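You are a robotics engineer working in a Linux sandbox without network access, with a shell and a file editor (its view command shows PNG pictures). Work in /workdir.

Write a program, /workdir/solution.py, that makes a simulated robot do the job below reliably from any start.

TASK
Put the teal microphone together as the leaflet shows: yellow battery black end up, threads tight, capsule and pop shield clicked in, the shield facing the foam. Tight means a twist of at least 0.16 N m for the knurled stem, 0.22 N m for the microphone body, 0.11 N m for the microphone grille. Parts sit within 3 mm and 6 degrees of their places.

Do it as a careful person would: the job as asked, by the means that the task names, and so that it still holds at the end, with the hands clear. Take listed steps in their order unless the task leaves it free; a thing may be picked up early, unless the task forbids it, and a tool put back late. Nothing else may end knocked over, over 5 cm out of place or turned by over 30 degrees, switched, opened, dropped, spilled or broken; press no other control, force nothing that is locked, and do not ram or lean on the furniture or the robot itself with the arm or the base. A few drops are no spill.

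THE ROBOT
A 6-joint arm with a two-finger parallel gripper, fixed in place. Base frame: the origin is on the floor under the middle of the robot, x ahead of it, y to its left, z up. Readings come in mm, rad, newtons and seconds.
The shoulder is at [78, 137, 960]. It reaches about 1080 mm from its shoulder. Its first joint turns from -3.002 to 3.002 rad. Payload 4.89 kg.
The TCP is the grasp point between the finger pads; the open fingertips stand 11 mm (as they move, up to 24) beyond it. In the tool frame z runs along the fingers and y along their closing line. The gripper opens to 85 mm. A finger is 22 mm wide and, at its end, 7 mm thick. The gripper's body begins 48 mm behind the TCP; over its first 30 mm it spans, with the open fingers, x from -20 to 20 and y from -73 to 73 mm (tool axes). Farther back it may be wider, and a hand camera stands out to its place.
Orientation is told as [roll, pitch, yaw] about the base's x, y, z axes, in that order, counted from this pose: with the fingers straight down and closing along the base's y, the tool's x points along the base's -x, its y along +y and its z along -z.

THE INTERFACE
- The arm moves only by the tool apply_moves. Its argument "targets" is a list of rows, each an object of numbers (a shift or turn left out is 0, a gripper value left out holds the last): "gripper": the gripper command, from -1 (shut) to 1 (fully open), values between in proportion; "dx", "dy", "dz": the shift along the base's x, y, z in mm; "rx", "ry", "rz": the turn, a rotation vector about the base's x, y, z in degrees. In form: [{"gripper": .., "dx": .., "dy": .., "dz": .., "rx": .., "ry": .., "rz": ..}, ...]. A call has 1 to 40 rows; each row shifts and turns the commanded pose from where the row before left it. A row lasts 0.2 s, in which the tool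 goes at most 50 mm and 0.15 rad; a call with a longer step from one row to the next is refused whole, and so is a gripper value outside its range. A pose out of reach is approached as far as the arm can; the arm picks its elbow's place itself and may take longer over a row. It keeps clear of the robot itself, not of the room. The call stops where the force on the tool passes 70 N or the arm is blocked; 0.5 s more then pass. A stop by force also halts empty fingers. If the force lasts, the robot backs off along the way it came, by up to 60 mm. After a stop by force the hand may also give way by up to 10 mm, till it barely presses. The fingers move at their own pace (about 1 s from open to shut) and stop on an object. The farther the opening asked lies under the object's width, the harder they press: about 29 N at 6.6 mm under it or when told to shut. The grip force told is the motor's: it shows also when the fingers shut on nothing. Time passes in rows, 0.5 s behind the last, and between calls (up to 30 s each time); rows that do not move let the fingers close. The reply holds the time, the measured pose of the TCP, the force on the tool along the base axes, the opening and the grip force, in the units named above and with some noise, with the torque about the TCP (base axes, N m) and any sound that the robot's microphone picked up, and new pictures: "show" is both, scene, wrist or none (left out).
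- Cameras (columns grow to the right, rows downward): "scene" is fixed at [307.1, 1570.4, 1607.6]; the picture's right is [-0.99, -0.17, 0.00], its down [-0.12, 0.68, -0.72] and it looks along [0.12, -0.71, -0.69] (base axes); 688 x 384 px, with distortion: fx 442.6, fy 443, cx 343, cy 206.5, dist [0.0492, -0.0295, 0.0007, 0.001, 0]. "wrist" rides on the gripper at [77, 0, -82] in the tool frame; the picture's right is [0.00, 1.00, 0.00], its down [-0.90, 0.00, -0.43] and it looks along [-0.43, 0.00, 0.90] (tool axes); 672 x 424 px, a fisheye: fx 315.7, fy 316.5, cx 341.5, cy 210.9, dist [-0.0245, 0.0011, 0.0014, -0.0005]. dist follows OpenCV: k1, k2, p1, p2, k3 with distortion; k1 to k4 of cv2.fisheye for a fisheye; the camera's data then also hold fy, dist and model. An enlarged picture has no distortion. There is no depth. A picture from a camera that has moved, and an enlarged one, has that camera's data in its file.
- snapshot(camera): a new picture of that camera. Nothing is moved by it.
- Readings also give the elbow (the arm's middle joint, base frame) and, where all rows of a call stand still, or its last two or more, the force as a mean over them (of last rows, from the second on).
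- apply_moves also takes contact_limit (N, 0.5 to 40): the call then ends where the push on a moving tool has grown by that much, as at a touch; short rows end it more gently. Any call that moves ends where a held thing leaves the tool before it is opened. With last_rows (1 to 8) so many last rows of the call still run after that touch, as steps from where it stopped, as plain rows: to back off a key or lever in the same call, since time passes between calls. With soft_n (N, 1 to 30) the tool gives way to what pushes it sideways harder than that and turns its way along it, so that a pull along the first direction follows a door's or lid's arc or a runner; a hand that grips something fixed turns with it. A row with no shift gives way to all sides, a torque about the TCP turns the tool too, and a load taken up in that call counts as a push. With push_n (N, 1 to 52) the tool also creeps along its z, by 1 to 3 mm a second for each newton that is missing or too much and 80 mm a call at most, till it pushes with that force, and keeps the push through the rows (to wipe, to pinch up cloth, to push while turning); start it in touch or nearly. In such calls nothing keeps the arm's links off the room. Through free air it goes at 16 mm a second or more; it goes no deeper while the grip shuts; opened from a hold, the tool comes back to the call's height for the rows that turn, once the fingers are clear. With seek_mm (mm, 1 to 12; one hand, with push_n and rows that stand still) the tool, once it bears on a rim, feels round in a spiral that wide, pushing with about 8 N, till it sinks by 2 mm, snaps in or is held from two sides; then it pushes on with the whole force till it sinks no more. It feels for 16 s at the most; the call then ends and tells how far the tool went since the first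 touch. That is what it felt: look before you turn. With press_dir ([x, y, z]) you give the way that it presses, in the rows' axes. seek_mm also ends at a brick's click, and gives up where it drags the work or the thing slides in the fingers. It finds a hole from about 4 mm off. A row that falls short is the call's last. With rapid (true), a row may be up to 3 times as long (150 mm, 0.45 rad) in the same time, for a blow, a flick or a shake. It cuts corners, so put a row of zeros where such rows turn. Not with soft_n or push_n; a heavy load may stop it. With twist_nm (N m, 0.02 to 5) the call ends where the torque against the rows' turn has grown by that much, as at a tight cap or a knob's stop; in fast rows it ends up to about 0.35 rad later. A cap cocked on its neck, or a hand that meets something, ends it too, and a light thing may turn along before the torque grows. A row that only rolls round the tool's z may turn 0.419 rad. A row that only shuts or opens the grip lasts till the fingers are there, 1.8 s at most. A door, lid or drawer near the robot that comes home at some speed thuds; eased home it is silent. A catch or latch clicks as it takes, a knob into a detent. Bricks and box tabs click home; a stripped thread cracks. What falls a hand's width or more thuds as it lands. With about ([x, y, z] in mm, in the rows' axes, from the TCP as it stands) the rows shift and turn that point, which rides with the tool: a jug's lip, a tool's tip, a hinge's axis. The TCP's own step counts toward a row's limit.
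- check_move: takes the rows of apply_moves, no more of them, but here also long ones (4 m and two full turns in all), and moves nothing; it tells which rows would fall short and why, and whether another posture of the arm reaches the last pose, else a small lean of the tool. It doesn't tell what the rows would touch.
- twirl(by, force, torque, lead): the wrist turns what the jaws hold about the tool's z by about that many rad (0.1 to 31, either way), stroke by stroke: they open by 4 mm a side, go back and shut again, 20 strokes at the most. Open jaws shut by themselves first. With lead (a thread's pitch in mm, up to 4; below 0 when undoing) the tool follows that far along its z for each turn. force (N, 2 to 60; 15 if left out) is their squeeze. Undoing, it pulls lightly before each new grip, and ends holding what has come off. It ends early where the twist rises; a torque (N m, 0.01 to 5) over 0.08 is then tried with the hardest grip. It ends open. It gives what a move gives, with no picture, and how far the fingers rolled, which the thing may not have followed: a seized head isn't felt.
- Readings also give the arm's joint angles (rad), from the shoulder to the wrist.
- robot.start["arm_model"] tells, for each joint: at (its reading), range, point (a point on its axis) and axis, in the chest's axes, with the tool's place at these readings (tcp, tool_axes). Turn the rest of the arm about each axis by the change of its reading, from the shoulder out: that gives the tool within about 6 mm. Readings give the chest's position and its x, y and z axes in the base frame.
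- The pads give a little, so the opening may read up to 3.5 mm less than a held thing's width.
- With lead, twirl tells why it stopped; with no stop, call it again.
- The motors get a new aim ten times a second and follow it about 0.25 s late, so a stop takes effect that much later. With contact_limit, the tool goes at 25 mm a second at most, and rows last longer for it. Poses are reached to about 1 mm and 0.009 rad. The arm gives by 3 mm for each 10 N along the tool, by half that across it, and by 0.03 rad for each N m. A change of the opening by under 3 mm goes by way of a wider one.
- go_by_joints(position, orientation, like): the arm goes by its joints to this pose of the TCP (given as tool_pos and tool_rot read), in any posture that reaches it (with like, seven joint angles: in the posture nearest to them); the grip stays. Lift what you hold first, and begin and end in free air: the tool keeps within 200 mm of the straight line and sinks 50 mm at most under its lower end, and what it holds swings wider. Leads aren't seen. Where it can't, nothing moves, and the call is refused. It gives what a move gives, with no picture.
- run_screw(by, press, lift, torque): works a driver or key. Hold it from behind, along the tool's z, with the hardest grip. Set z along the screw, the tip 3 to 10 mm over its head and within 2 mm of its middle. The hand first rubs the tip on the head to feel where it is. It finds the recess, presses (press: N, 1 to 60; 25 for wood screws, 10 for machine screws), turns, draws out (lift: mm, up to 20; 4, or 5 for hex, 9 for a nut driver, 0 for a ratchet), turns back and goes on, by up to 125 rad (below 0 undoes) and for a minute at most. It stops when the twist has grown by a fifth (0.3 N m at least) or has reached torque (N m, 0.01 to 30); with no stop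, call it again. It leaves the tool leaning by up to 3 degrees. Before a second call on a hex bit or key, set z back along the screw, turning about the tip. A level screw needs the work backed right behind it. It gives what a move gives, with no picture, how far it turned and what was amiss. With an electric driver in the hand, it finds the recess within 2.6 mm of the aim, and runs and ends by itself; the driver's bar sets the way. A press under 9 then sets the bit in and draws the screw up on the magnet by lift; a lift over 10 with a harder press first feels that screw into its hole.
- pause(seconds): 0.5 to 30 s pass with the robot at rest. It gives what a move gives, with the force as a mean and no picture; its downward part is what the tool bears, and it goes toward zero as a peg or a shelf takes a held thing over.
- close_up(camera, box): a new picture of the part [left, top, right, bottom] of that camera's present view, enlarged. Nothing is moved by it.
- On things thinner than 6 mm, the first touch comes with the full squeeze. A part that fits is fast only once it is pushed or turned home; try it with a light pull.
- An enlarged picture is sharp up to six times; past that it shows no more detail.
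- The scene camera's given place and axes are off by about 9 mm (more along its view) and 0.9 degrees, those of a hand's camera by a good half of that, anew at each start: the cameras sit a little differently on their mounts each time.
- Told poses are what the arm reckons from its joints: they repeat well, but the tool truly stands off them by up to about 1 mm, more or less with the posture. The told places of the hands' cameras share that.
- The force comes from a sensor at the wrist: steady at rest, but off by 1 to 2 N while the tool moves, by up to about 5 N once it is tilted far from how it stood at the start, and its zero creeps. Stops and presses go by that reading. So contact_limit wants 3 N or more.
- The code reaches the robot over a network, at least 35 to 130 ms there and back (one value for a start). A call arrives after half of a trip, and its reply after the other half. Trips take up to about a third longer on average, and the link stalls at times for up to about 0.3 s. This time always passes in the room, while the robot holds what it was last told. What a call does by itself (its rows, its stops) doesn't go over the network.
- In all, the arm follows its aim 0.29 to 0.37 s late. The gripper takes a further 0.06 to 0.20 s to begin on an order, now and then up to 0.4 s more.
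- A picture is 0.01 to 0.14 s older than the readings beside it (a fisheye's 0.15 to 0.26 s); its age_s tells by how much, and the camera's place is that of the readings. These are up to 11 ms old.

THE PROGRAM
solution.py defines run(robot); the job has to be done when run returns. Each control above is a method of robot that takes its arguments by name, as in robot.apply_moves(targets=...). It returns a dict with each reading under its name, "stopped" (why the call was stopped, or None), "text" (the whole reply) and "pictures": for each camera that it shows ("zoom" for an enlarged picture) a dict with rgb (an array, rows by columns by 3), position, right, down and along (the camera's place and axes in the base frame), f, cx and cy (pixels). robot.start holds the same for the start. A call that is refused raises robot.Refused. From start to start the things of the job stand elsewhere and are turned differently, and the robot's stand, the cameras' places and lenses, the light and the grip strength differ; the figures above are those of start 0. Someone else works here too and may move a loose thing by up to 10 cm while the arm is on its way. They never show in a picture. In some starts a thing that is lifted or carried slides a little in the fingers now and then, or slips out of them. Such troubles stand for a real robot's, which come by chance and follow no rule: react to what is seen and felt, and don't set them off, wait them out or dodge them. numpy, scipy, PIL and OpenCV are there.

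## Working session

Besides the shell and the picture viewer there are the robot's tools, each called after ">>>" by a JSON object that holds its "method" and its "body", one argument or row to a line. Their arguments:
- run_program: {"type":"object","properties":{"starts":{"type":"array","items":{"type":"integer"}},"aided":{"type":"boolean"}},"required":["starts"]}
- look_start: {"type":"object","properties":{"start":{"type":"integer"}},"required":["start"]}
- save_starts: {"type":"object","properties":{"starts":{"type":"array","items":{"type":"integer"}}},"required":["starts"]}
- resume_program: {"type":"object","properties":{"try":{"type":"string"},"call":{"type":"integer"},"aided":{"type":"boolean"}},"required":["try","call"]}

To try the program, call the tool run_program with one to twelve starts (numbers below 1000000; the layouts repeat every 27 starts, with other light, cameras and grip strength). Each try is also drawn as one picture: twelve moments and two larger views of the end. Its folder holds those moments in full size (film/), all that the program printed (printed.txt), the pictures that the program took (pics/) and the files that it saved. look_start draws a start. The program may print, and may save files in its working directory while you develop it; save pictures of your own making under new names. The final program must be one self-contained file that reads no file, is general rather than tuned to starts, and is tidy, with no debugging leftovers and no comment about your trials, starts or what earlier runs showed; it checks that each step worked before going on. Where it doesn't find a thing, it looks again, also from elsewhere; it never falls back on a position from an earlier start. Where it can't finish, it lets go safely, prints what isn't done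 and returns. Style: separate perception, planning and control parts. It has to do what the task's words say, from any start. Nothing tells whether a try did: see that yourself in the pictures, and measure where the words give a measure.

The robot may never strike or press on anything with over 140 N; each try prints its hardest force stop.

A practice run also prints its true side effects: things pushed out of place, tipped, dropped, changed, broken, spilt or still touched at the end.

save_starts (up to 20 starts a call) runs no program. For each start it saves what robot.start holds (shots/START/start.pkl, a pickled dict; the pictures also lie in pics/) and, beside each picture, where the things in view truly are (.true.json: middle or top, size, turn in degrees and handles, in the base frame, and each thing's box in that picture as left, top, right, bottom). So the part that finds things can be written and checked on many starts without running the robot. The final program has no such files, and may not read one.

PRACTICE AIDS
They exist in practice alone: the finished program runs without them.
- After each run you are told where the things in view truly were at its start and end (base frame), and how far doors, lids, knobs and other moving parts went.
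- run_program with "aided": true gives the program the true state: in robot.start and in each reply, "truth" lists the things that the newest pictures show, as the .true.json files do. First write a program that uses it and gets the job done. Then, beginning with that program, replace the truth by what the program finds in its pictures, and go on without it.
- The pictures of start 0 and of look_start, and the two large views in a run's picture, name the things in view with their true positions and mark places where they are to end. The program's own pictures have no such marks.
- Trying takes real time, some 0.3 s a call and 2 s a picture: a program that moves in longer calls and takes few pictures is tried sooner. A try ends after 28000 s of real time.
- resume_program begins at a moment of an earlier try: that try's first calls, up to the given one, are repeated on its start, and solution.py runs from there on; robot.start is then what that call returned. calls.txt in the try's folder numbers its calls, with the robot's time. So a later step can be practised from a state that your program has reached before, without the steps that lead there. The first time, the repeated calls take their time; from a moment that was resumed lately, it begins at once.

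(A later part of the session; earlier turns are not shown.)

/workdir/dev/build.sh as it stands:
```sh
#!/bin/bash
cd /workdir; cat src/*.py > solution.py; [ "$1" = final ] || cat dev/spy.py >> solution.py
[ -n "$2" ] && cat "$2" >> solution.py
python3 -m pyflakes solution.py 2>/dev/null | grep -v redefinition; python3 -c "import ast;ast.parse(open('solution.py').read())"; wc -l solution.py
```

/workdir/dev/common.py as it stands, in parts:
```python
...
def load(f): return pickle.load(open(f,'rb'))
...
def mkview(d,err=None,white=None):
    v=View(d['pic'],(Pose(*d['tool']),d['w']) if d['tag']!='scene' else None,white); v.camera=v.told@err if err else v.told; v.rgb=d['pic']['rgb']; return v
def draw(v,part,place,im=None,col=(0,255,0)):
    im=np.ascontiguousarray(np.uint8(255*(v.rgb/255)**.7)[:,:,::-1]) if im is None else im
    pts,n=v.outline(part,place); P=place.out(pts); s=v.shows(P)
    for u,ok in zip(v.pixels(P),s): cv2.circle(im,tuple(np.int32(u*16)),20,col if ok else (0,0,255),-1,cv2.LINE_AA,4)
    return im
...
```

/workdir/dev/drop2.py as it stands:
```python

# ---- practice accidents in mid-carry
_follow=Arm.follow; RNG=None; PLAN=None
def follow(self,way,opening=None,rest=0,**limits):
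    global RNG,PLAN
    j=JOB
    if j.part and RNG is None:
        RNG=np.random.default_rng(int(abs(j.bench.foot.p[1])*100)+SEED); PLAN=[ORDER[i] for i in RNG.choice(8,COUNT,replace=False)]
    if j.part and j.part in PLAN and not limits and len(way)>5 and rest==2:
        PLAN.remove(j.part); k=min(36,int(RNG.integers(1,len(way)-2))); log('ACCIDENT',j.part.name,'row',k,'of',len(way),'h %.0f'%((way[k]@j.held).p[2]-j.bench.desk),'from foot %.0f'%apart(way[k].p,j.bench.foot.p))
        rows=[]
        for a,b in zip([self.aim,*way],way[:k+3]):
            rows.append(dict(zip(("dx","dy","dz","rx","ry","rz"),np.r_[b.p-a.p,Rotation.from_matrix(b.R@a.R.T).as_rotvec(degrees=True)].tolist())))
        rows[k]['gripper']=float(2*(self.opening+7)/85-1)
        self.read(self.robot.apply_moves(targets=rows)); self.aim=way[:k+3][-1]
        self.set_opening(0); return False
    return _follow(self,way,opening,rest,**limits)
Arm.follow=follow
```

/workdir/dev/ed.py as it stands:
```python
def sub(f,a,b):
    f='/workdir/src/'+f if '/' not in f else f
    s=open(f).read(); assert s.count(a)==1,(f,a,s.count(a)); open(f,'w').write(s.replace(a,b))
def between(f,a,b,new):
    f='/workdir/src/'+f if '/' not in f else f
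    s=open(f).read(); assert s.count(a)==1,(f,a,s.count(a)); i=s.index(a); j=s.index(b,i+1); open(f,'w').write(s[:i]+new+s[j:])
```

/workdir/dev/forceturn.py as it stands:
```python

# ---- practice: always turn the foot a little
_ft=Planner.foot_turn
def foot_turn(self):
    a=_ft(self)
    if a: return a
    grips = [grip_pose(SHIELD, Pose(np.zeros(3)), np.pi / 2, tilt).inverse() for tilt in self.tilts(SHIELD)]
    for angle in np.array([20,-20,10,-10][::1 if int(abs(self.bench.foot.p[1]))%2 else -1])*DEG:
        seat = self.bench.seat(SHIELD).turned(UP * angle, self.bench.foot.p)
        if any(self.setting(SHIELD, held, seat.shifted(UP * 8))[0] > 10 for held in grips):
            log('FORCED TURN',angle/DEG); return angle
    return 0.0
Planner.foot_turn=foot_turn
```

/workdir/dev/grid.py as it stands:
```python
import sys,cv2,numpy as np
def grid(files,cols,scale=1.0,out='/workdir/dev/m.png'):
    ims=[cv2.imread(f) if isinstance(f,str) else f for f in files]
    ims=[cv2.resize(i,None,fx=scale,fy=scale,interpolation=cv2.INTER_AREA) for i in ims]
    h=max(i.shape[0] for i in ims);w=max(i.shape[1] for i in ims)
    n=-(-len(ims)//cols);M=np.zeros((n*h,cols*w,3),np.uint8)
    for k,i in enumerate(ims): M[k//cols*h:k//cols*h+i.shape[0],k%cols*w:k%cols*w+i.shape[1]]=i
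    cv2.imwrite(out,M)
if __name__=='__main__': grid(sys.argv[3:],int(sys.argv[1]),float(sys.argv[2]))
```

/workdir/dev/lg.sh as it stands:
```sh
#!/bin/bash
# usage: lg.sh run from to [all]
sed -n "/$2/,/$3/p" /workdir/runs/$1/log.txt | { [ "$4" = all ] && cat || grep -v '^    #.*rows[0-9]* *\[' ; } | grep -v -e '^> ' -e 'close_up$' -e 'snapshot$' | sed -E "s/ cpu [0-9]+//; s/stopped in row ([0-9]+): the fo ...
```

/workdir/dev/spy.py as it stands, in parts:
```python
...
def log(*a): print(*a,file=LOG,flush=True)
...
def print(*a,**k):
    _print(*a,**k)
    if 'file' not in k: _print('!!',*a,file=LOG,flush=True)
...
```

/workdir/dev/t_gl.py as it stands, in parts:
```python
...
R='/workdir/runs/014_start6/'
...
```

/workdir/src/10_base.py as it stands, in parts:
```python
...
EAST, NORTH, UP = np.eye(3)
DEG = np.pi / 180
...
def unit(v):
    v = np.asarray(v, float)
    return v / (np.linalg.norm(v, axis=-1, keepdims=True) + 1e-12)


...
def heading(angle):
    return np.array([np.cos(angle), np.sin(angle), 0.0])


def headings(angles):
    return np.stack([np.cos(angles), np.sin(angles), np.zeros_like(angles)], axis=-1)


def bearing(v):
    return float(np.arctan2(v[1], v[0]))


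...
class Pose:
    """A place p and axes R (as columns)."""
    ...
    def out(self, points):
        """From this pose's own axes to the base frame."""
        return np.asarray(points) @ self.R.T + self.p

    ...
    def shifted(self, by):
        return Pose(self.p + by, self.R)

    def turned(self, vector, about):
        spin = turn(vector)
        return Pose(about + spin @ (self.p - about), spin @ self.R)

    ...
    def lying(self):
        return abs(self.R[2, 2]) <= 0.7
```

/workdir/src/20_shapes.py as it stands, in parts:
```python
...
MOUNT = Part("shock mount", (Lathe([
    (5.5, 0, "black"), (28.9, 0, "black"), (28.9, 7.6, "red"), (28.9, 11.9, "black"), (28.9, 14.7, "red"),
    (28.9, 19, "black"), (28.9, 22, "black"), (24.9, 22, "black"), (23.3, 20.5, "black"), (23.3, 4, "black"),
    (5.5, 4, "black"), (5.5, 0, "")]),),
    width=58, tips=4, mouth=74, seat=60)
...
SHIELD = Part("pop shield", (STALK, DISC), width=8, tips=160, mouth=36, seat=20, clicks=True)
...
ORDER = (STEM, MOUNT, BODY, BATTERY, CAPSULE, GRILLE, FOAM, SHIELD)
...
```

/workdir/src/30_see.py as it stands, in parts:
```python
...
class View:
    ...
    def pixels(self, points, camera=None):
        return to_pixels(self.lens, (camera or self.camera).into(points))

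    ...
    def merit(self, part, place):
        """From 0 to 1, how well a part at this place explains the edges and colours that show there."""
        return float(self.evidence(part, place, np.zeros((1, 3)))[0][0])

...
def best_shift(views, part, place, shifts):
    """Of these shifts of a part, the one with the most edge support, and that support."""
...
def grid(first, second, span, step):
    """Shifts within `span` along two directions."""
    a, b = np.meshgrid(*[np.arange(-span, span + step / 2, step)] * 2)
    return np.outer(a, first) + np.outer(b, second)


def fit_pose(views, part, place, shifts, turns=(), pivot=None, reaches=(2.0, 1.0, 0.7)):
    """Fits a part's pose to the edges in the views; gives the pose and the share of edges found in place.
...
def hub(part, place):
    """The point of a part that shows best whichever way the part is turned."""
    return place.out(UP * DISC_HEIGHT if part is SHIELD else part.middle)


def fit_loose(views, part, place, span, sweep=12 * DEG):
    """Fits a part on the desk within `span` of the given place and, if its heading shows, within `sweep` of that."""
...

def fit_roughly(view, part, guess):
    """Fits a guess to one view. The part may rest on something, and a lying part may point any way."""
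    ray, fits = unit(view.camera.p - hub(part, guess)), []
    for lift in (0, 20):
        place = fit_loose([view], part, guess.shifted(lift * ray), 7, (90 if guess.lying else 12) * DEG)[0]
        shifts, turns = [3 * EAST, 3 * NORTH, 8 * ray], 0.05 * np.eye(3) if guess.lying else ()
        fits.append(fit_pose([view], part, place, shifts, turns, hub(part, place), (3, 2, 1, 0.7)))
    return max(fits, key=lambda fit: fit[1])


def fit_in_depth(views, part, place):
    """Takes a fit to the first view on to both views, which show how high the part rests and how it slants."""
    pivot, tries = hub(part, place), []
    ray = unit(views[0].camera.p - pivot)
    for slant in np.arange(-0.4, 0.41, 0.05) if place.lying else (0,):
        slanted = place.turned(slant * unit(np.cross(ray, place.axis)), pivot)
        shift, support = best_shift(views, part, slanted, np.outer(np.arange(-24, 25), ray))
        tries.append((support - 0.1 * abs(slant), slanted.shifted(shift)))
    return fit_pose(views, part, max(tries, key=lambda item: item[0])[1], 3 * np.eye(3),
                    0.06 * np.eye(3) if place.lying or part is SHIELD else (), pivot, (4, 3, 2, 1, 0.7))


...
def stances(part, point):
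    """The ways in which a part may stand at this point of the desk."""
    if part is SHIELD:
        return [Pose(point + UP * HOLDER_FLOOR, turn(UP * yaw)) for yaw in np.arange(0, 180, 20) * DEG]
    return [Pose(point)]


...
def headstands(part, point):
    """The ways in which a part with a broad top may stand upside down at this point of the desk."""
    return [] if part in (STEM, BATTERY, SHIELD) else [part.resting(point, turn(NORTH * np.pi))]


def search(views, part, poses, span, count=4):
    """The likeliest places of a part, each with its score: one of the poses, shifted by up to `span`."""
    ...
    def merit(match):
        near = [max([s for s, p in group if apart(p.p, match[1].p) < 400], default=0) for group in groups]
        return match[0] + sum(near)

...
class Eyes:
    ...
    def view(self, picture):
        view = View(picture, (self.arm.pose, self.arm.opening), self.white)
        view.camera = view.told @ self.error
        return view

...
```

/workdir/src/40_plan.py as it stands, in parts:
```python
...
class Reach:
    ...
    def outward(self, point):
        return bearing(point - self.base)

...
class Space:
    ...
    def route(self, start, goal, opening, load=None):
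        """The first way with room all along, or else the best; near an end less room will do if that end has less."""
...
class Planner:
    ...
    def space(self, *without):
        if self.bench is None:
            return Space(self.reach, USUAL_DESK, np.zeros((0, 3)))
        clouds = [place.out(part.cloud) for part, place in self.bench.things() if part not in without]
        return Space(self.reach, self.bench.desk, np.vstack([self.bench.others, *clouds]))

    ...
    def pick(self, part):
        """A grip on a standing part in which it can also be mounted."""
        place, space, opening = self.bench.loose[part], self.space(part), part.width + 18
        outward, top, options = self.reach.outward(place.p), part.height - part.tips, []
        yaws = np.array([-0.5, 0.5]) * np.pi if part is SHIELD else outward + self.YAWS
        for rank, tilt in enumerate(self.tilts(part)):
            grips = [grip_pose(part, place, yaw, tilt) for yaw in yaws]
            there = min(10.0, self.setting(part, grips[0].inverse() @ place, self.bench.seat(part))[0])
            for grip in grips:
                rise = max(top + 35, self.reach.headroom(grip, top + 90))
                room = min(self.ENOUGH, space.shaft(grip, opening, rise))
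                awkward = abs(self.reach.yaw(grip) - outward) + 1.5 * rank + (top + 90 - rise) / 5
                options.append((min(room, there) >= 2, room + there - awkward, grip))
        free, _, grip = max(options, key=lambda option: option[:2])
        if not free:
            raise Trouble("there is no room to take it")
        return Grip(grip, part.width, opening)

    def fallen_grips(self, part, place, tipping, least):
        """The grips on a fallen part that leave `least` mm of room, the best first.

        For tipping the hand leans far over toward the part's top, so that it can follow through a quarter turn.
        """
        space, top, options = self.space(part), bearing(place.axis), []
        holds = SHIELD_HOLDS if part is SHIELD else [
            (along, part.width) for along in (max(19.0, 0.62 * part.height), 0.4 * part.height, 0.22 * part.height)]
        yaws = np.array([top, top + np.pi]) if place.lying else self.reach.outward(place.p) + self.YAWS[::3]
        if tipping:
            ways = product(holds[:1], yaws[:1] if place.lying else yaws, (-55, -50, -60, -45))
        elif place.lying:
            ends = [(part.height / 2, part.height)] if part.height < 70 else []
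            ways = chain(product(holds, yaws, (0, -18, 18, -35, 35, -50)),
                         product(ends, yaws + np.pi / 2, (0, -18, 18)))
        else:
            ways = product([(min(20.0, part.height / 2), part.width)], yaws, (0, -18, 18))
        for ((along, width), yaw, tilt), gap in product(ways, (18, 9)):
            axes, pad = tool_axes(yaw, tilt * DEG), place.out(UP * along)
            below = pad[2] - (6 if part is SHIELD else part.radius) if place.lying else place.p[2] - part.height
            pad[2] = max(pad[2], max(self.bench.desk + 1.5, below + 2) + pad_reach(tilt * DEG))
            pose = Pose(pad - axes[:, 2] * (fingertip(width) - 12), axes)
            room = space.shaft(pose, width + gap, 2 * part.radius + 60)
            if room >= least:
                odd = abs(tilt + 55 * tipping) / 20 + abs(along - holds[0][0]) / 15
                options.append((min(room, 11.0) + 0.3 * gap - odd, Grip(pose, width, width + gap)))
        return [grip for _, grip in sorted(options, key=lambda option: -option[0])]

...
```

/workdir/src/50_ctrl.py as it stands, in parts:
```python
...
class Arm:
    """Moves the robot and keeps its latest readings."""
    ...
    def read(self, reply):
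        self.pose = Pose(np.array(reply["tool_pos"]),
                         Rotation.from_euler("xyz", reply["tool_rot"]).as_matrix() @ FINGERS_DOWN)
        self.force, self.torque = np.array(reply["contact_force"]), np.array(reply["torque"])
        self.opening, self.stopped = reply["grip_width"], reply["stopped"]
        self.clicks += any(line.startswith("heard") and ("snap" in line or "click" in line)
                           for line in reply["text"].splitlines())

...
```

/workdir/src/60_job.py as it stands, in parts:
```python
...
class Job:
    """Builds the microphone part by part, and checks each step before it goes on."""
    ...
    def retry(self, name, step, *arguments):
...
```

View /workdir/runs/021_start63/film.png

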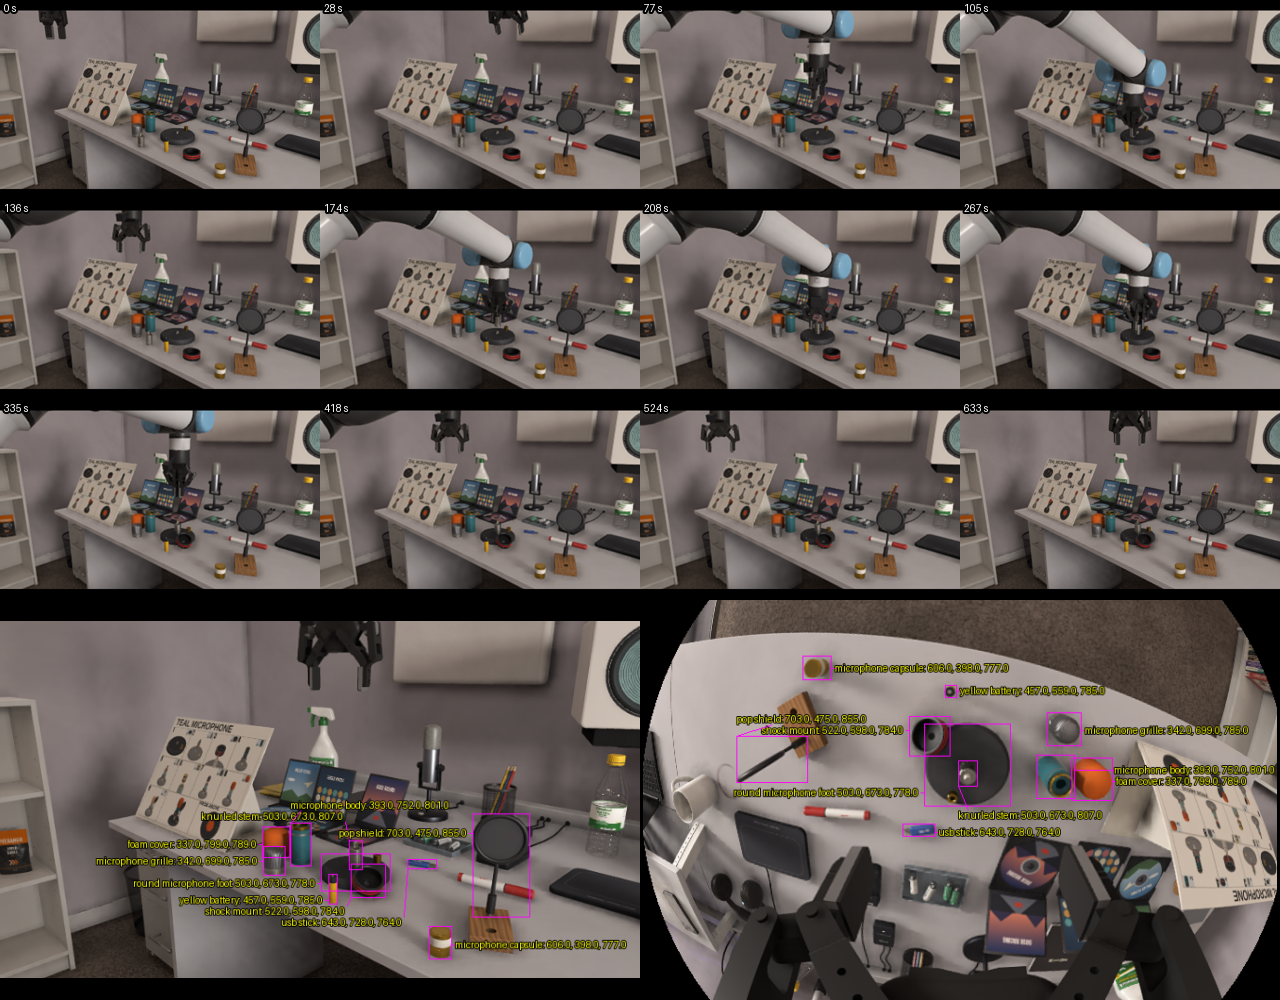

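```bash
cd /workdir; W=170 dev/lg.sh 021_start63 'ACCIDENT shock' 'nowhere' all | head -70; W=170 dev/lg.sh 021_start58 'ACCIDENT shock' 'nowhere' all | head -60; ls dev
```

```text
ACCIDENT shock mount row 4 of 7 h 96 from foot 65
 #147 t329 rows7 [503.7, 673.9, 880.1] yaw56.7 F [0.1, -0.1, 0.1] tz -0.02 w 64.1 0.1 [heard: thud]
 #148 t331 rows1 g0 [503.8, 674.0, 880.0] yaw56.7 F [0.1, 0.0, 0.2] tz 0.0 w 0.0 21.3 
!! shock mount: it slipped out of the fingers
 #149 t332 rows1 g12 [503.8, 674.0, 880.1] yaw56.7 F [0.3, -0.2, 0.2] tz 0.0 w 11.9 0.1 
 #150 t335 rows7 [503.2, 673.9, 950.0] yaw56.7 F [0.5, -0.3, -0.3] tz -0.02 w 11.9 0.1 
===== shock mount #150 t335
 ? shock mount share 0.27 colour 0.82 ev 0.05
< seated None
 #152 t338 rows12 g85 [341.0, 712.9, 1096.2] yaw68.4 F [-0.2, -0.4, 0.5] tz -0.01 w 85.3 0.1 
 ? shock mount share 0.51 colour 0.57 ev 0.21
 ? shock mount share 0.28 colour 1.00 ev 0.14
 ? shock mount share 0.22 colour 0.32 ev 0.06
 ? shock mount share 0.23 colour 1.00 ev 0.10
 ? shock mount share 0.32 colour 0.67 ev 0.09
 ? shock mount share 0.32 colour 0.61 ev 0.11
 ? shock mount share 0.42 colour 0.57 ev 0.11
 ? shock mount share 0.37 colour 0.56 ev 0.09
 ? shock mount share 0.33 colour 0.71 ev 0.13
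 ? shock mount share 0.32 colour 0.56 ev 0.08
 ? shock mount share 0.53 colour 0.40 ev 0.11
 ? shock mount share 0.43 colour 0.46 ev 0.14
 ? shock mount share 0.45 colour 1.00 ev 0.15
 ? shock mount share 0.47 colour 0.55 ev 0.24
 ? shock mount share 0.33 colour 0.62 ev 0.06
 ? shock mount share 0.30 colour 0.69 ev 0.15
< glimpses 
 #166 t367 rows12 g85 [605.5, 539.3, 1096.5] yaw44.6 F [-0.5, 0.3, 0.4] tz -0.01 w 85.3 0.0 
 ? shock mount share 0.71 colour 1.00 ev 0.56
 ? shock mount share 0.35 colour 0.94 ev 0.14
 ? shock mount share 0.36 colour 0.94 ev 0.13
 ? shock mount share 0.26 colour 0.58 ev 0.16
 ? shock mount share 0.28 colour 0.58 ev 0.13
 ? shock mount share 0.40 colour 0.37 ev 0.02
 ? shock mount share 0.45 colour 0.44 ev 0.09
 ? shock mount share 0.49 colour 0.53 ev 0.10
 ? shock mount share 0.47 colour 0.61 ev 0.11
 ? shock mount share 0.32 colour 0.56 ev 0.09
 ? shock mount share 0.27 colour 0.33 ev 0.04
 ? shock mount share 0.68 colour 1.00 ev 0.55
 ? shock mount share 0.42 colour 1.00 ev 0.21
 ? shock mount share 0.43 colour 0.99 ev 0.21
< glimpses 
 g 0.56 [522. 593.1 770. ] lean 0.0 err [ 0. -4.9 -3. ] tilt 31
 g 0.55 [521.9 593.5 799.8] lean 180.0 err [-0.1 -4.5 4.8] tilt 31
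 #178 t396 rows10 g85 [381.7, 688.2, 1096.4] yaw65.0 F [0.0, -0.8, 0.5] tz -0.01 w 85.3 0.0 
 d share 0.62 merits 0.55 0.25 [521.8 593.9 767.4] lean 0.0 err [-0.2 -4.1 -5.6] tilt 31
 d share 0.67 merits 0.49 0.23 [521.7 594.7 795.4] lean 180.0 err [-0.3 -3.3 0.4] tilt 31
 #181 t398 rows5 g85 [317.8, 724.8, 1096.6] yaw70.8 F [0.0, -0.3, 0.3] tz -0.02 w 85.3 0.0 
 ? shock mount share 0.45 colour 0.47 ev 0.17
 ? shock mount share 0.31 colour 0.83 ev 0.11
 ? shock mount share 0.20 colour 0.89 ev 0.09
 ? shock mount share 0.46 colour 0.45 ev 0.15
 ? shock mount share 0.40 colour 0.42 ev 0.14
 ? shock mount share 0.42 colour 0.51 ev 0.10
 ? shock mount share 0.38 colour 0.41 ev 0.05
 ? shock mount share 0.26 colour 0.60 ev 0.08
 ? shock mount share 0.29 colour 0.63 ev 0.04
 ? shock mount share 0.34 colour 0.67 ev 0.14
 ? shock mount share 0.36 colour 0.63 ev 0.10
 ? shock mount share 0.40 colour 1.00 ev 0.17
 ? shock mount share 0.42 colour 0.48 ev 0.20
 ? shock mount share 0.38 colour 0.65 ev 0.07
 ? shock mount share 0.35 colour 0.64 ev 0.09
< glimpses 
 #194 t427 rows12 g85 [589.6, 550.8, 1096.3] yaw46.4 F [-0.8, -0.2, -0.2] tz 0.0 w 85.3 0.2 
 ? shock mount share 0.72 colour 1.00 ev 0.56
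 ? shock mount share 0.33 colour 0.95 ev 0.15
 ? shock mount share 0.35 colour 0.95 ev 0.15
 ? shock mount share 0.25 colour 0.61 ev 0.10
ACCIDENT shock mount row 4 of 7 h 96 from foot 61
 #121 t290 rows7 [580.7, 679.2, 879.3] yaw52.4 F [0.0, 1.1, 0.1] tz 0.0 w 64.5 0.0 
 #122 t292 rows1 g0 [580.8, 679.2, 879.2] yaw52.4 F [0.4, 0.7, -0.3] tz -0.01 w 0.0 18.5 
!! shock mount: it slipped out of the fingers
 #123 t293 rows1 g12 [580.8, 679.2, 879.2] yaw52.4 F [0.1, 0.8, -0.1] tz 0.0 w 12.0 0.1 
 #124 t296 rows7 [580.6, 679.2, 949.7] yaw52.4 F [0.6, 1.3, -0.2] tz -0.02 w 12.0 0.0 
===== shock mount #124 t296
 ? shock mount share 0.27 colour 0.82 ev 0.05
< seated None
 #126 t299 rows14 g85 [401.0, 689.8, 1096.2] yaw63.8 F [0.0, 1.0, 0.1] tz 0.03 w 84.9 0.1 
 ? shock mount share 0.51 colour 0.60 ev 0.23
 ? shock mount share 0.30 colour 0.84 ev 0.11
 ? shock mount share 0.28 colour 0.85 ev 0.10
 ? shock mount share 0.37 colour 0.86 ev 0.05
 ? shock mount share 0.54 colour 0.51 ev 0.17
 ? shock mount share 0.47 colour 0.54 ev 0.18
 ? shock mount share 0.58 colour 0.51 ev 0.13
 ? shock mount share 0.60 colour 0.51 ev 0.15
 ? shock mount share 0.43 colour 0.56 ev 0.12
 ? shock mount share 0.35 colour 0.55 ev 0.07
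 ? shock mount share 0.30 colour 0.57 ev 0.08
 ? shock mount share 0.30 colour 0.63 ev 0.13
 ? shock mount share 0.46 colour 0.68 ev 0.29
 ? shock mount share 0.41 colour 1.00 ev 0.17
 ? shock mount share 0.35 colour 0.84 ev 0.11
 ? shock mount share 0.46 colour 1.00 ev 0.14
< glimpses 
 g 0.15 [530.2 462.9 804.5] lean 87.9 err [ -97.6 -147.9 22.9] tilt 24
 g 0.13 [517.9 443.2 787.7] lean 92.2 err [ -94.3 -152. 5.3] tilt 24
 #140 t329 rows15 g85 [711.6, 383.0, 1095.9] yaw30.6 F [0.1, 1.4, 0.1] tz 0.05 w 84.9 0.0 
 d share 0.47 merits 0.09 0.05 [525.9 468.5 816.9] lean 88.7 err [-102. -142.1 35.1] tilt 24
 d share 0.51 merits 0.06 0.16 [511.5 451.7 805.2] lean 92.4 err [-100.8 -143.5 22.7] tilt 24
 #143 t333 rows7 g85 [638.7, 507.6, 1095.7] yaw41.3 F [0.1, 0.2, -0.5] tz 0.01 w 84.9 0.1 
 ? shock mount share 0.66 colour 0.94 ev 0.48
 ? shock mount share 0.30 colour 0.88 ev 0.08
 ? shock mount share 0.30 colour 0.84 ev 0.04
 ? shock mount share 0.30 colour 0.86 ev 0.05
 ? shock mount share 0.28 colour 0.32 ev 0.07
 ? shock mount share 0.32 colour 0.65 ev 0.18
 ? shock mount share 0.38 colour 0.86 ev 0.20
 ? shock mount share 0.54 colour 0.89 ev 0.33
 ? shock mount share 0.51 colour 0.69 ev 0.18
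 ? shock mount share 0.50 colour 0.64 ev 0.10
 ? shock mount share 0.72 colour 0.74 ev 0.28
 ? shock mount share 0.64 colour 0.48 ev 0.13
 ? shock mount share 0.68 colour 1.00 ev 0.58
 ? shock mount share 0.50 colour 0.90 ev 0.21
 ? shock mount share 0.34 colour 0.83 ev 0.07
< glimpses 
 g 0.58 [624.3 604.8 782. ] lean 180.0 err [ 4.3 1.8 -11. ] tilt 24
 g 0.48 [621.7 598.9 776.7] lean 0.0 err [ 1.7 -4.1 5.7] tilt 24
 g 0.28 [686.9 457.9 798.8] lean 83.1 err [ 71.1 -155.2 18.2] tilt 24
 g 0.13 [690.7 435.8 818.3] lean 91.4 err [ 66.1 -157.2 36. ] tilt 24
 #156 t361 rows9 g85 [459.9, 658.8, 1095.6] yaw58.7 F [-0.1, 0.5, -0.6] tz 0.01 w 84.9 0.1 
 d share 0.63 merits 0.57 0.29 [624.2 604.5 782.9] lean 180.0 err [ 4.2 1.5 -10.1] tilt 24
 d share 0.57 merits 0.44 0.36 [622.2 600.5 771.6] lean 0.0 err [ 2.2 -2.5 0.6] tilt 24
 d share 0.49 merits 0.27 0.03 [684.1 458. 808.9] lean 82.7 err [ 68.4 -155. 28.3] tilt 24
 d share 0.43 merits 0.07 0.06 [693.6 434.7 807.2] lean 108.4 err [ 69.8 -158.5 21.7] tilt 24
 #161 t364 rows5 g85 [381.4, 703.2, 1095.7] yaw65.3 F [-0.1, 1.4, -0.3] tz 0.02 w 84.9 0.0 
 ? shock mount share 0.47 colour 0.61 ev 0.23
build.sh
cal0.pkl
cal1.pkl
cal11.pkl
cal13.pkl
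cal2.pkl
cal4.pkl
cal6.pkl
cal9.pkl
collect.py
common.py
drop.py
drop2.py
ed.py
fl.sh
forceturn.py
grid.py
hand.py
held.pkl
kin.py
lg.sh
lib0.py
m.png
m2.png
meas.py
mk_held.py
mont.py
o0.txt
o1.txt
pos.pkl
resume.py
sm.sh
spy.py
src_013
src_bak_2025
t_a.py
t_b2.py
t_cal.py
t_cal2.py
t_col.py
t_ex.py
t_fall.py
t_fall2.py
t_find.py
t_gl.py
t_held.py
t_nr.py
t_ov.py
t_prof.py
t_reach.py
t_reach2.py
t_rel.py
t_scene.py
t_sh.py
t_sh2.py
t_sh3.py
t_stem.py
t_sv.py
t_sv2.py
t_sy.py
t_sy2.py
t_turn.py
unused.py
```

```bash
cd /workdir; cat > /tmp/e.py <<'EOF'
exec(open('/workdir/dev/ed.py').read())
sub('10_base.py','''        return abs(self.R[2, 2]) <= 0.7
''','''        return abs(self.R[2, 2]) <= 0.7

    @property
    def plumb(self):
        """Whether the axis points straight up or down."""
        return abs(self.R[2, 2]) > 0.99
''')
between('30_see.py','def fit_roughly(','def fit_in_depth(','''def fit_roughly(view, part, guess):
    """Fits a guess to one view. The part may rest or lean on something, and a lying part may point any way."""
    ray, fits = unit(view.camera.p - hub(part, guess)), []
    shifts, turns = [3 * EAST, 3 * NORTH, 8 * ray], 0.05 * np.eye(3) if guess.lying else ()
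    for lift in (0, 20):
        place = fit_loose([view], part, guess.shifted(lift * ray), 7, (90 if guess.lying else 12) * DEG)[0]
        fits.append(fit_pose([view], part, place, shifts, turns, hub(part, place), (3, 2, 1, 0.7)))
    if guess.plumb and part.height < 2.5 * part.radius:
        tries = []
        for slant, way in product((0.3, 0.55), headings(np.arange(0, 360, 30) * DEG)):
            slanted = guess.turned(slant * way, hub(part, guess)).shifted(12 * ray)
            shift, support = best_shift([view], part, slanted, grid(EAST, NORTH, 10, 1))
            tries.append((support, slanted.shifted(shift)))
        place = max(tries, key=lambda item: item[0])[1]
        fits.append(fit_pose([view], part, place, shifts, [0.1 * EAST, 0.1 * NORTH], None, (4, 3, 2, 1, 0.7)))
    return max(fits, key=lambda fit: fit[1] + 0.06 * fit[0].plumb)


''')
sub('30_see.py','''0.06 * np.eye(3) if place.lying or part is SHIELD else ()''','''0.06 * np.eye(3) if part is SHIELD or not place.plumb else ()''')
EOF
python3 /tmp/e.py; cat dev/t_gl.py; cat dev/resume.py
```

```text
exec(open('/workdir/dev/common.py').read())
# offline smoke test of the two-view fit on saved pictures
R='/workdir/runs/014_start6/'
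V=[mkview(d,Pose(*d['err']),d['white']) for d in (load(R+'p281.pkl'),load(R+'p284.pkl'))]
for g in (headstands(CAPSULE,np.array([697,568,760.]))[0],Pose(np.array([697,568,760.]))):
    t=time.time(); p,s=fit_roughly(V[0],CAPSULE,g); q,s2=fit_in_depth(V,CAPSULE,p); print(p.p.round(1),s,q.p.round(1),s2,[v.merit(CAPSULE,q) for v in V],time.time()-t)
d=load('/workdir/runs/014_start10/p319.pkl'); v=mkview(d,Pose(*d['err']),d['white'])
for g in (headstands(GRILLE,np.array([505,683,760.]))[0],Pose(np.array([505,683,760.]))):
    p,s=fit_roughly(v,GRILLE,g); print(p.p.round(1),s,v.merit(GRILLE,p))
for run,pt,ns in (('014_start9',(719,447,760.),range(385,440)),('014_start10',(721,627,760.),range(395,420))):
  for n in ns:
    f=f'/workdir/runs/{run}/p{n}.pkl'
    if not os.path.exists(f): continue
    d=load(f)
    if d['tag']!='close_up': continue
    v=mkview(d,Pose(*d['err']),d['white'])
    if v.lens['f']>1500 or not v.shows(np.array([pt]))[0]: continue
    m=search([v],SHIELD,sprawls(SHIELD,np.array(pt)),60,1)
    for sc,g in m:
        for gg in (g,g.turned(UP*np.pi,hub(SHIELD,g))):
            t=time.time(); p,s=fit_roughly(v,SHIELD,gg); print(run,n,round(sc,2),p.out(SHIELD.middle).round(),round(p.lean/DEG),round(s,2),round(v.merit(SHIELD,p),2),round(time.time()-t,1))
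    break

# ---- resume wrapper
def _resume(self):
    import os
    s=pickle.load(open(STATE,'rb')); P=lambda t:Pose(*t); BYN={p.name:p for p in INV}
    self.plan=Planner(Reach(s['start']),self.arm.mount if 0 else Arm(type('R',(),{'start':s['start']})).mount)
    self.arm.mount=self.plan.mount
    self.bench=self.plan.bench=Bench(P(s['foot']),P(s['socket']),s['others'],{BYN[k]:P(v) for k,v in s['loose'].items()},[BYN[n] for n in s['mounted']])
    self.eyes.error,self.eyes.white=P(s['err']),s['white']; self.done=list(self.bench.mounted)
    for part in ORDER:
        if part not in self.done:
            self.retry(part.name,self.mount,part); self.done.append(part)
Job.run=_resume
_run2=run
def run(robot):
    s=pickle.load(open(STATE,'rb')); live=robot.start
    class R:
        Refused=robot.Refused
        start={**s['start'],**{k:v for k,v in live.items() if k!='pictures'}}
        def __getattr__(self,k): return getattr(robot,k)
    _run2(R())
```

```bash
cd /workdir; cat > dev/t_lean.py <<'EOF'
exec(open('/workdir/dev/common.py').read())
# replays all glimpse pictures: for each close-up after a wide view, fits upright / upside-down guesses
for run,pt,lo,hi in (('021_start63',(522,598,760.),153,200),('021_start58',(620,603,760.),127,165)):
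    good=[]
    for n in range(lo,hi):
        f=f'/workdir/runs/{run}/p{n:03d}.pkl'
        if not os.path.exists(f): continue
        d=load(f); v=mkview(d,Pose(*d['err']),d['white'])
        if d['tag']!='close_up':
            wide=v; gs=[m[0][1] for m in (search([wide],MOUNT,p,40,1) for p in (stances(MOUNT,np.array(pt)),headstands(MOUNT,np.array(pt)))) if m]; done=False; continue
        c=np.array(pt)+UP*20; px=v.pixels(c[None])[0]
        if np.abs(px-v.size/2).max()>0.12*v.size[0] : continue
        if good and np.linalg.norm(v.camera.p-good[-1][0].camera.p)>100:
            for v0,p in good[-2:]:
                q,s=fit_in_depth([v0,v],MOUNT,p); print('   depth',q.out(MOUNT.middle).round(1),'lean',round(q.lean/DEG),'dir',round(bearing(q.axis)/DEG),'share %.2f'%s,[round(w.merit(MOUNT,q),2) for w in (v0,v)])
        if done: continue
        done=True
        for g in gs:
            t=time.time(); p,s=fit_roughly(v,MOUNT,g); print(run,n,p.out(MOUNT.middle).round(1),'lean',round(p.lean/DEG),'dir',round(bearing(p.axis)/DEG),'share %.2f merit %.2f t %.1f'%(s,v.merit(MOUNT,p),time.time()-t)); good.append((v,p))
    print(d['truth']['shock mount'])
EOF
OMP_NUM_THREADS=1 python3 dev/t_lean.py; OMP_NUM_THREADS=1 python3 dev/t_gl.py
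```

```text
021_start63 154 [522.2 596.5 782.8] lean 20 dir -86 share 0.61 merit 0.28 t 0.6
021_start63 154 [531.4 590.8 769.5] lean 180 dir 0 share 0.48 merit 0.24 t 0.3
   depth [521.7 596.4 783.5] lean 20 dir -83 share 0.67 [0.3, 0.65]
   depth [522.1 593.6 789.3] lean 180 dir 0 share 0.54 [0.14, 0.55]
021_start63 168 [521.9 595.1 785.7] lean 14 dir -85 share 0.82 merit 0.68 t 0.4
021_start63 168 [521.5 596.3 776.7] lean 165 dir 89 share 0.86 merit 0.78 t 0.3
   depth [521.8 595.8 782.5] lean 16 dir -87 share 0.69 [0.68, 0.27]
   depth [521.9 595.5 781.7] lean 167 dir 94 share 0.74 [0.81, 0.25]
   depth [521.8 595.7 783.1] lean 16 dir -84 share 0.69 [0.69, 0.3]
   depth [521.9 595.5 781.5] lean 167 dir 94 share 0.74 [0.79, 0.26]
   depth [521.7 595.6 783.7] lean 16 dir -84 share 0.64 [0.67, 0.28]
   depth [521.9 595.4 782.1] lean 167 dir 93 share 0.68 [0.82, 0.21]
021_start63 183 [521.9 596.5 782.9] lean 20 dir -86 share 0.55 merit 0.28 t 0.5
021_start63 183 [524.4 598.1 770.2] lean 151 dir -29 share 0.55 merit 0.36 t 0.3
   depth [521.9 596.6 782.9] lean 20 dir -87 share 0.71 [0.26, 0.69]
   depth [521.6 598.2 775.9] lean 154 dir -30 share 0.50 [0.32, 0.3]
021_start63 196 [521.9 593.6 779.9] lean 0 dir 0 share 0.70 merit 0.56 t 0.5
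021_start63 196 [520.7 596.3 784.9] lean 161 dir 114 share 0.91 merit 0.80 t 0.3
{'name': 'shock mount', 'centre': [522.0, 598.0, 784.0], 'size': [58.0, 58.0, 22.0], 'yaw': 88.0, 'tilt': 31, 'foot_top_z': [756.0, 812.0]}
021_start58 128 [618.6 603.4 784.7] lean 20 dir -59 share 0.65 merit 0.39 t 0.5
021_start58 128 [626.3 601.2 780.5] lean 149 dir 3 share 0.62 merit 0.36 t 0.3
   depth [621.8 603.1 779.9] lean 20 dir -60 share 0.72 [0.41, 0.67]
   depth [624.9 601.3 782.7] lean 151 dir 3 share 0.61 [0.37, 0.36]
021_start58 145 [621.4 603.1 781.3] lean 24 dir -55 share 0.92 merit 0.77 t 0.5
021_start58 145 [622.5 600.7 786.4] lean 165 dir 66 share 0.93 merit 0.82 t 0.3
   depth [621.3 602.8 781.3] lean 24 dir -55 share 0.94 [0.75, 0.66]
   depth [622.5 600.7 786.6] lean 164 dir 66 share 0.72 [0.82, 0.4]
   depth [621.3 602.8 781.3] lean 24 dir -55 share 0.95 [0.77, 0.67]
   depth [622.5 600.7 786.5] lean 164 dir 66 share 0.73 [0.83, 0.4]
   depth [621.3 602.8 781.3] lean 24 dir -55 share 0.94 [0.77, 0.63]
   depth [623.2 602.  781.6] lean 165 dir 67 share 0.72 [0.84, 0.29]
021_start58 163 [624.7 600.  771.6] lean 0 dir 0 share 0.52 merit 0.23 t 0.5
021_start58 163 [626.3 600.7 781.1] lean 147 dir -2 share 0.66 merit 0.37 t 0.3
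{'name': 'shock mount', 'centre': [620.0, 603.0, 782.0], 'size': [58.0, 58.0, 22.0], 'yaw': 116.0, 'tilt': 24, 'foot_top_z': [758.0, 805.0]}
[696.8 568.3 795. ] 0.9043478260869565 [696.8 568.1 795.3] 0.690631808278867 [0.6727834136213483, 0.5050091110389382] 0.2614316940307617
[697.6 569.  766.6] 0.7291666666666666 [700.4 573.9 751. ] 0.6509803921568628 [0.3870827136807425, 0.24548458369681625] 0.33971071243286133
[506.8 684.  806.3] 0.9366515837104072 0.7313165912876247
[506.6 683.5 769.3] 0.905982905982906 0.3552159525577638
014_start9 385 0.3 [724. 447. 762.] 94 0.49 0.52 0.7
014_start9 385 0.3 [807. 433. 763.] 89 0.27 0.21 0.7
014_start10 398 0.53 [723. 628. 766.] 88 0.56 0.73 0.7
014_start10 398 0.53 [822. 590. 770.] 95 0.51 0.39 0.7
```

```bash
cd /workdir; cat > /tmp/e.py <<'EOF'
exec(open('/workdir/dev/ed.py').read())
sub('30_see.py','''product((0.3, 0.55), headings(np.arange(0, 360, 30) * DEG)):''','''product((0.25, 0.42, 0.58), headings(np.arange(0, 360, 24) * DEG)):''')
sub('30_see.py','''        place = max(tries, key=lambda item: item[0])[1]
        fits.append(fit_pose([view], part, place, shifts, [0.1 * EAST, 0.1 * NORTH], None, (4, 3, 2, 1, 0.7)))
''','''        for _, place in sorted(tries, key=lambda item: -item[0])[:4]:
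            fits.append(fit_pose([view], part, place, shifts, [0.1 * EAST, 0.1 * NORTH], None, (3, 2, 1, 0.7)))
''')
sub('30_see.py','''    for slant in np.arange(-0.4, 0.41, 0.05) if place.lying else (0,):
        slanted = place.turned(slant * unit(np.cross(ray, place.axis)), pivot)
''','''    for slant in (0,) if place.plumb else np.arange(-0.4, 0.41, 0.05):
        slanted = place.turned(slant * unit(np.cross(ray if place.lying else UP, place.axis)), pivot)
''')
EOF
python3 /tmp/e.py; OMP_NUM_THREADS=1 python3 dev/t_lean.py; cat > /tmp/v.py <<'EOF'
exec(open('/workdir/dev/common.py').read())
ims=[]
for n in (154,168,183,196):
    d=load(f'/workdir/runs/021_start63/p{n}.pkl'); v=mkview(d,Pose(*d['err']),d['white'])
    p=Pose(np.array([522,598,784.])-UP*11).turned(31*DEG*np.cross(UP,heading(-76*DEG)),np.array([522,598,784.]))
    p,s=fit_pose([v],MOUNT,p,2*np.eye(3),[.03*EAST,.03*NORTH]); print(s,p.lean/DEG,v.merit(MOUNT,p))
    ims.append(cv2.resize(draw(v,MOUNT,p),(450,450)))
cv2.imwrite('/tmp/m.png',np.vstack([np.hstack(ims[:2]),np.hstack(ims[2:])]))
EOF
OMP_NUM_THREADS=1 python3 /tmp/v.py
```

```text
021_start63 154 [524.9 596.3 774.8] lean 33 dir -71 share 0.81 merit 0.42 t 0.9
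021_start63 154 [526.3 595.8 771.7] lean 148 dir 109 share 0.76 merit 0.35 t 0.5
   depth [521.  596.9 785. ] lean 31 dir -74 share 0.97 [0.48, 0.88]
   depth [521.1 597.3 783.2] lean 152 dir 103 share 0.80 [0.3, 0.7]
021_start63 168 [520.9 596.8 784.6] lean 31 dir -74 share 0.96 merit 0.87 t 0.8
021_start63 168 [520.7 594.6 785.6] lean 166 dir 130 share 0.94 merit 0.86 t 0.5
   depth [520.9 596.8 784.9] lean 31 dir -74 share 0.97 [0.89, 0.46]
   depth [522.  594.4 787.5] lean 169 dir 105 share 0.64 [0.82, 0.23]
   depth [520.9 596.8 784.9] lean 31 dir -74 share 0.96 [0.88, 0.46]
   depth [521.6 594.7 785.2] lean 170 dir 111 share 0.67 [0.8, 0.25]
   depth [520.9 596.9 784.7] lean 31 dir -74 share 0.96 [0.89, 0.5]
   depth [521.1 594.  789.4] lean 167 dir 129 share 0.61 [0.84, 0.19]
021_start63 183 [524.9 596.  775. ] lean 32 dir -71 share 0.78 merit 0.43 t 0.8
021_start63 183 [526.2 595.5 772.6] lean 148 dir 109 share 0.70 merit 0.37 t 0.6
   depth [520.9 597.  784.8] lean 31 dir -74 share 0.96 [0.5, 0.87]
   depth [520.9 596.9 784.8] lean 149 dir 106 share 0.87 [0.39, 0.75]
021_start63 196 [521.  597.1 784.4] lean 31 dir -75 share 0.95 merit 0.87 t 0.8
021_start63 196 [522.3 595.2 784.9] lean 169 dir 85 share 0.93 merit 0.80 t 0.5
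{'name': 'shock mount', 'centre': [522.0, 598.0, 784.0], 'size': [58.0, 58.0, 22.0], 'yaw': 88.0, 'tilt': 31, 'foot_top_z': [756.0, 812.0]}
021_start58 128 [621.7 602.5 781.5] lean 24 dir -55 share 0.85 merit 0.64 t 0.8
021_start58 128 [618.9 603.3 784.4] lean 158 dir 123 share 0.88 merit 0.48 t 0.5
   depth [621.3 602.7 782.1] lean 24 dir -55 share 0.95 [0.65, 0.78]
   depth [621.4 603.  780.5] lean 158 dir 122 share 0.81 [0.42, 0.74]
021_start58 145 [621.4 603.1 781.3] lean 24 dir -54 share 0.95 merit 0.77 t 0.8
021_start58 145 [622.5 600.7 786.5] lean 164 dir 66 share 0.93 merit 0.81 t 0.5
   depth [621.3 602.8 781.3] lean 24 dir -55 share 0.94 [0.76, 0.67]
   depth [622.5 600.7 786.6] lean 164 dir 66 share 0.72 [0.82, 0.4]
   depth [621.3 602.8 781.3] lean 24 dir -55 share 0.96 [0.78, 0.66]
   depth [622.5 600.7 786.5] lean 164 dir 66 share 0.73 [0.83, 0.4]
   depth [621.3 602.8 781.3] lean 24 dir -55 share 0.94 [0.76, 0.63]
   depth [623.1 601.9 782. ] lean 165 dir 66 share 0.69 [0.83, 0.3]
021_start58 163 [621.4 602.6 781. ] lean 24 dir -54 share 0.96 merit 0.64 t 0.8
021_start58 163 [618.9 603.4 783.2] lean 158 dir 122 share 0.86 merit 0.47 t 0.6
{'name': 'shock mount', 'centre': [620.0, 603.0, 782.0], 'size': [58.0, 58.0, 22.0], 'yaw': 116.0, 'tilt': 24, 'foot_top_z': [758.0, 805.0]}
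0.9621513944223108 31.065662916944778 0.4846152958162096
0.905511811023622 30.734259481044912 0.8616415187022428
0.9494949494949495 31.065552876941272 0.4892869047937342
0.962671905697446 31.05653058700125 0.8480296182310917
```

View /tmp/m.png

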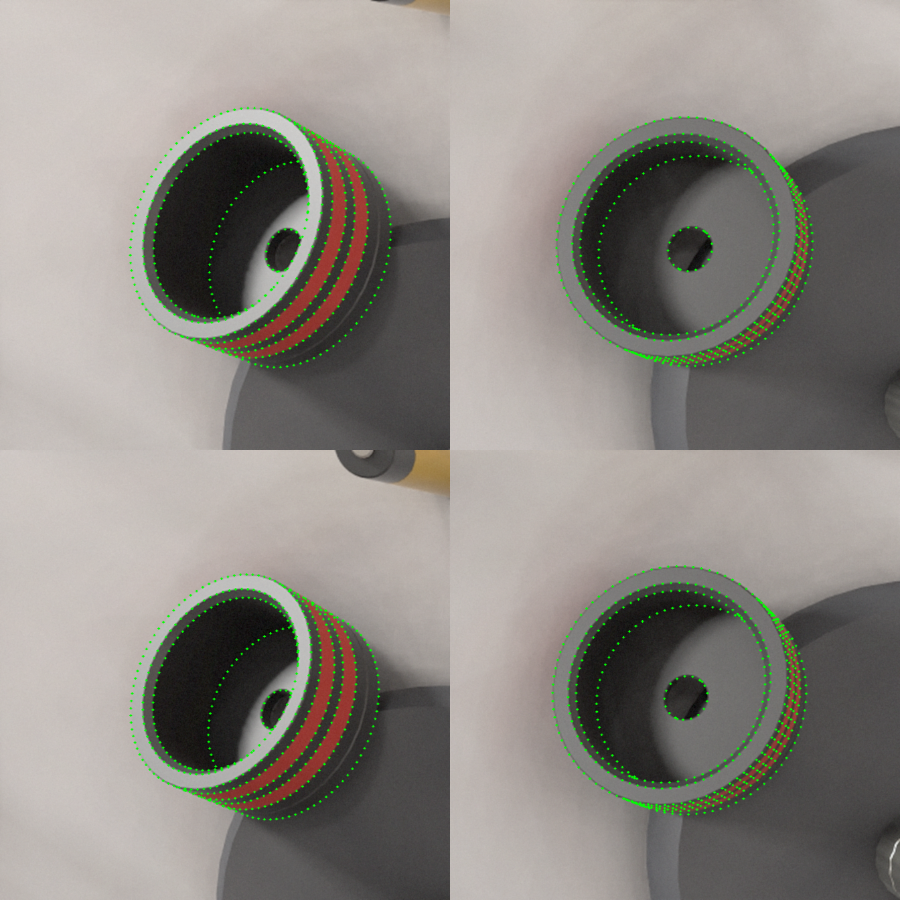

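```bash
cd /workdir; cat > /tmp/e.py <<'EOF'
exec(open('/workdir/dev/ed.py').read())
sub('40_plan.py','''        """A grip on a standing part in which it can also be mounted."""
''','''        """A grip on a standing part in which it can also be mounted; on a leaning one the fingers close level."""
''')
sub('40_plan.py','''        yaws = np.array([-0.5, 0.5]) * np.pi if part is SHIELD else outward + self.YAWS
''','''        yaws = outward + self.YAWS
        if part is SHIELD:
            yaws = np.array([-90, 90]) * DEG
        elif not place.plumb:
            yaws = bearing(place.R[2]) + np.array([0, -16, 16, 180, 164, 196]) * DEG
''')
sub('40_plan.py','''        yaws = np.array([top, top + np.pi]) if place.lying else self.reach.outward(place.p) + self.YAWS[::3]
''','''        yaws = self.reach.outward(place.p) + self.YAWS[::3] if place.plumb else np.array([top, top + np.pi])
''')
EOF
python3 /tmp/e.py; (cat dev/drop2.py dev/forceturn.py; echo "SEED=1; COUNT=2") > /tmp/d.py; dev/build.sh dev /tmp/d.py
```

```text
2031 solution.py
```

>>> {"method": "run_program", "body": {
  "starts": [58,63],
  "aided": true
}}

```text
start 58: the program ran to its end; ended at 749 s after 340 calls; force stops 0; side effects: none; picture: runs/022_start58/film.png
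truly, at the start (base frame, mm): round microphone foot middle [578.0, 678.0, 778.0], turned 33.0 degrees; shock mount middle [649.0, 542.0, 771.0], turned 109.0 degrees; yellow battery middle [791.0, 549.0, 785.0], turned 34.0 degrees; foam cover middle [468.0, 811.0, 789.0], turned -105.0 degrees; knurled stem middle [701.0, 622.0, 787.0], turned -77.0 degrees; microphone body middle [388.0, 717.0, 801.0], turned 60.0 degrees; microphone capsule middle [589.0, 472.0, 777.0], turned 129.0 degrees; microphone grille middle [450.0, 625.0, 785.0], turned 11.0 degrees; pop shield middle [745.0, 435.0, 855.0], turned 23.0 degrees
truly, at the end (base frame, mm): round microphone foot middle [578.0, 678.0, 778.0], turned 16.0 degrees; shock mount middle [579.0, 678.0, 831.0], turned 109.0 degrees; foam cover middle [579.0, 678.0, 930.0], turned -114.0 degrees; knurled stem middle [578.0, 678.0, 807.0], turned -85.0 degrees; microphone body middle [578.0, 678.0, 865.0], turned 23.0 degrees; pop shield middle [628.0, 693.0, 871.0], turned 17.0 degrees; usb stick middle [714.0, 728.0, 764.0], turned -25.0 degrees; wooden parts holder middle [720.0, 429.0, 770.0], turned -67.0 degrees
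truly, parts that move: puzzle game case lid turns from 0 (shut) to 115 (open) degrees: 108 at the start, 108 to 108 on the way, 108 at the end; racing game case lid turns from 0 (shut) to 115 (open) degrees: 115 at the start, 115 to 115 on the way, 115 at the end
body: it slipped out of the fingers
The microphone is assembled.
clock 749 calls 340 cpu 79 rss 555

start 63: the program ran to its end; ended at 973 s after 493 calls; force stops 0; side effects: none; picture: runs/022_start63/film.png
truly, at the start (base frame, mm): round microphone foot middle [503.0, 672.0, 778.0], turned 46.0 degrees; shock mount middle [539.0, 513.0, 771.0], turned 79.0 degrees; yellow battery middle [457.0, 559.0, 785.0], turned -13.0 degrees; foam cover middle [337.0, 799.0, 789.0], turned 126.0 degrees; knurled stem middle [366.0, 599.0, 787.0], turned 111.0 degrees; microphone body middle [393.0, 752.0, 801.0], turned -126.0 degrees; microphone capsule middle [606.0, 398.0, 777.0], turned 130.0 degrees; microphone grille middle [342.0, 699.0, 785.0], turned 125.0 degrees; pop shield middle [703.0, 475.0, 855.0], turned 75.0 degrees
truly, at the end (base frame, mm): round microphone foot middle [502.0, 672.0, 778.0], turned 69.0 degrees; shock mount middle [502.0, 672.0, 831.0], turned 94.0 degrees; foam cover middle [503.0, 672.0, 930.0], turned 78.0 degrees; knurled stem middle [502.0, 672.0, 807.0], turned 129.0 degrees; microphone body middle [502.0, 672.0, 865.0], turned 91.0 degrees; pop shield middle [521.0, 721.0, 871.0], turned 69.0 degrees; usb stick middle [643.0, 728.0, 764.0], turned -25.0 degrees
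truly, parts that move: puzzle game case lid turns from 0 (shut) to 115 (open) degrees: 108 at the start, 108 to 108 on the way, 108 at the end; racing game case lid turns from 0 (shut) to 115 (open) degrees: 115 at the start, 115 to 115 on the way, 115 at the end
grille: it slipped out of the fingers
foam cover: it slipped out of the fingers
The microphone is assembled.
clock 973 calls 493 cpu 148 rss 553
```

```bash
cd /workdir; cat > dev/drop3.py <<'EOF'

# ---- practice: the mount falls near the foot's rim
_follow=Arm.follow; PLAN=[MOUNT]
def follow(self,way,opening=None,rest=0,**limits):
    j=JOB
    if j.part and j.part in PLAN and not limits and len(way)>2 and rest==2:
        PLAN.remove(j.part); dist=[66,74,82][int(abs(j.bench.foot.p[0]))%3]
        goal=way[-1]; out=unit((self.aim.p-goal.p)*[1,1,0]); log('ACCIDENT',j.part.name,dist)
        _follow(self,j.plan.space(j.part).route(self.aim,goal.shifted(out*dist),j.width,(j.part,j.held)),None,2)
        _follow(self,[],self.opening+7); _follow(self,[],0); return False
    return _follow(self,way,opening,rest,**limits)
Arm.follow=follow
def _short(self):
    self.retry("looking round", self.survey)
    for part in ORDER[:2]:
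        self.retry(part.name, self.mount, part)
Job.run=_short
EOF
dev/build.sh dev dev/drop3.py
```

```text
2016 solution.py
```

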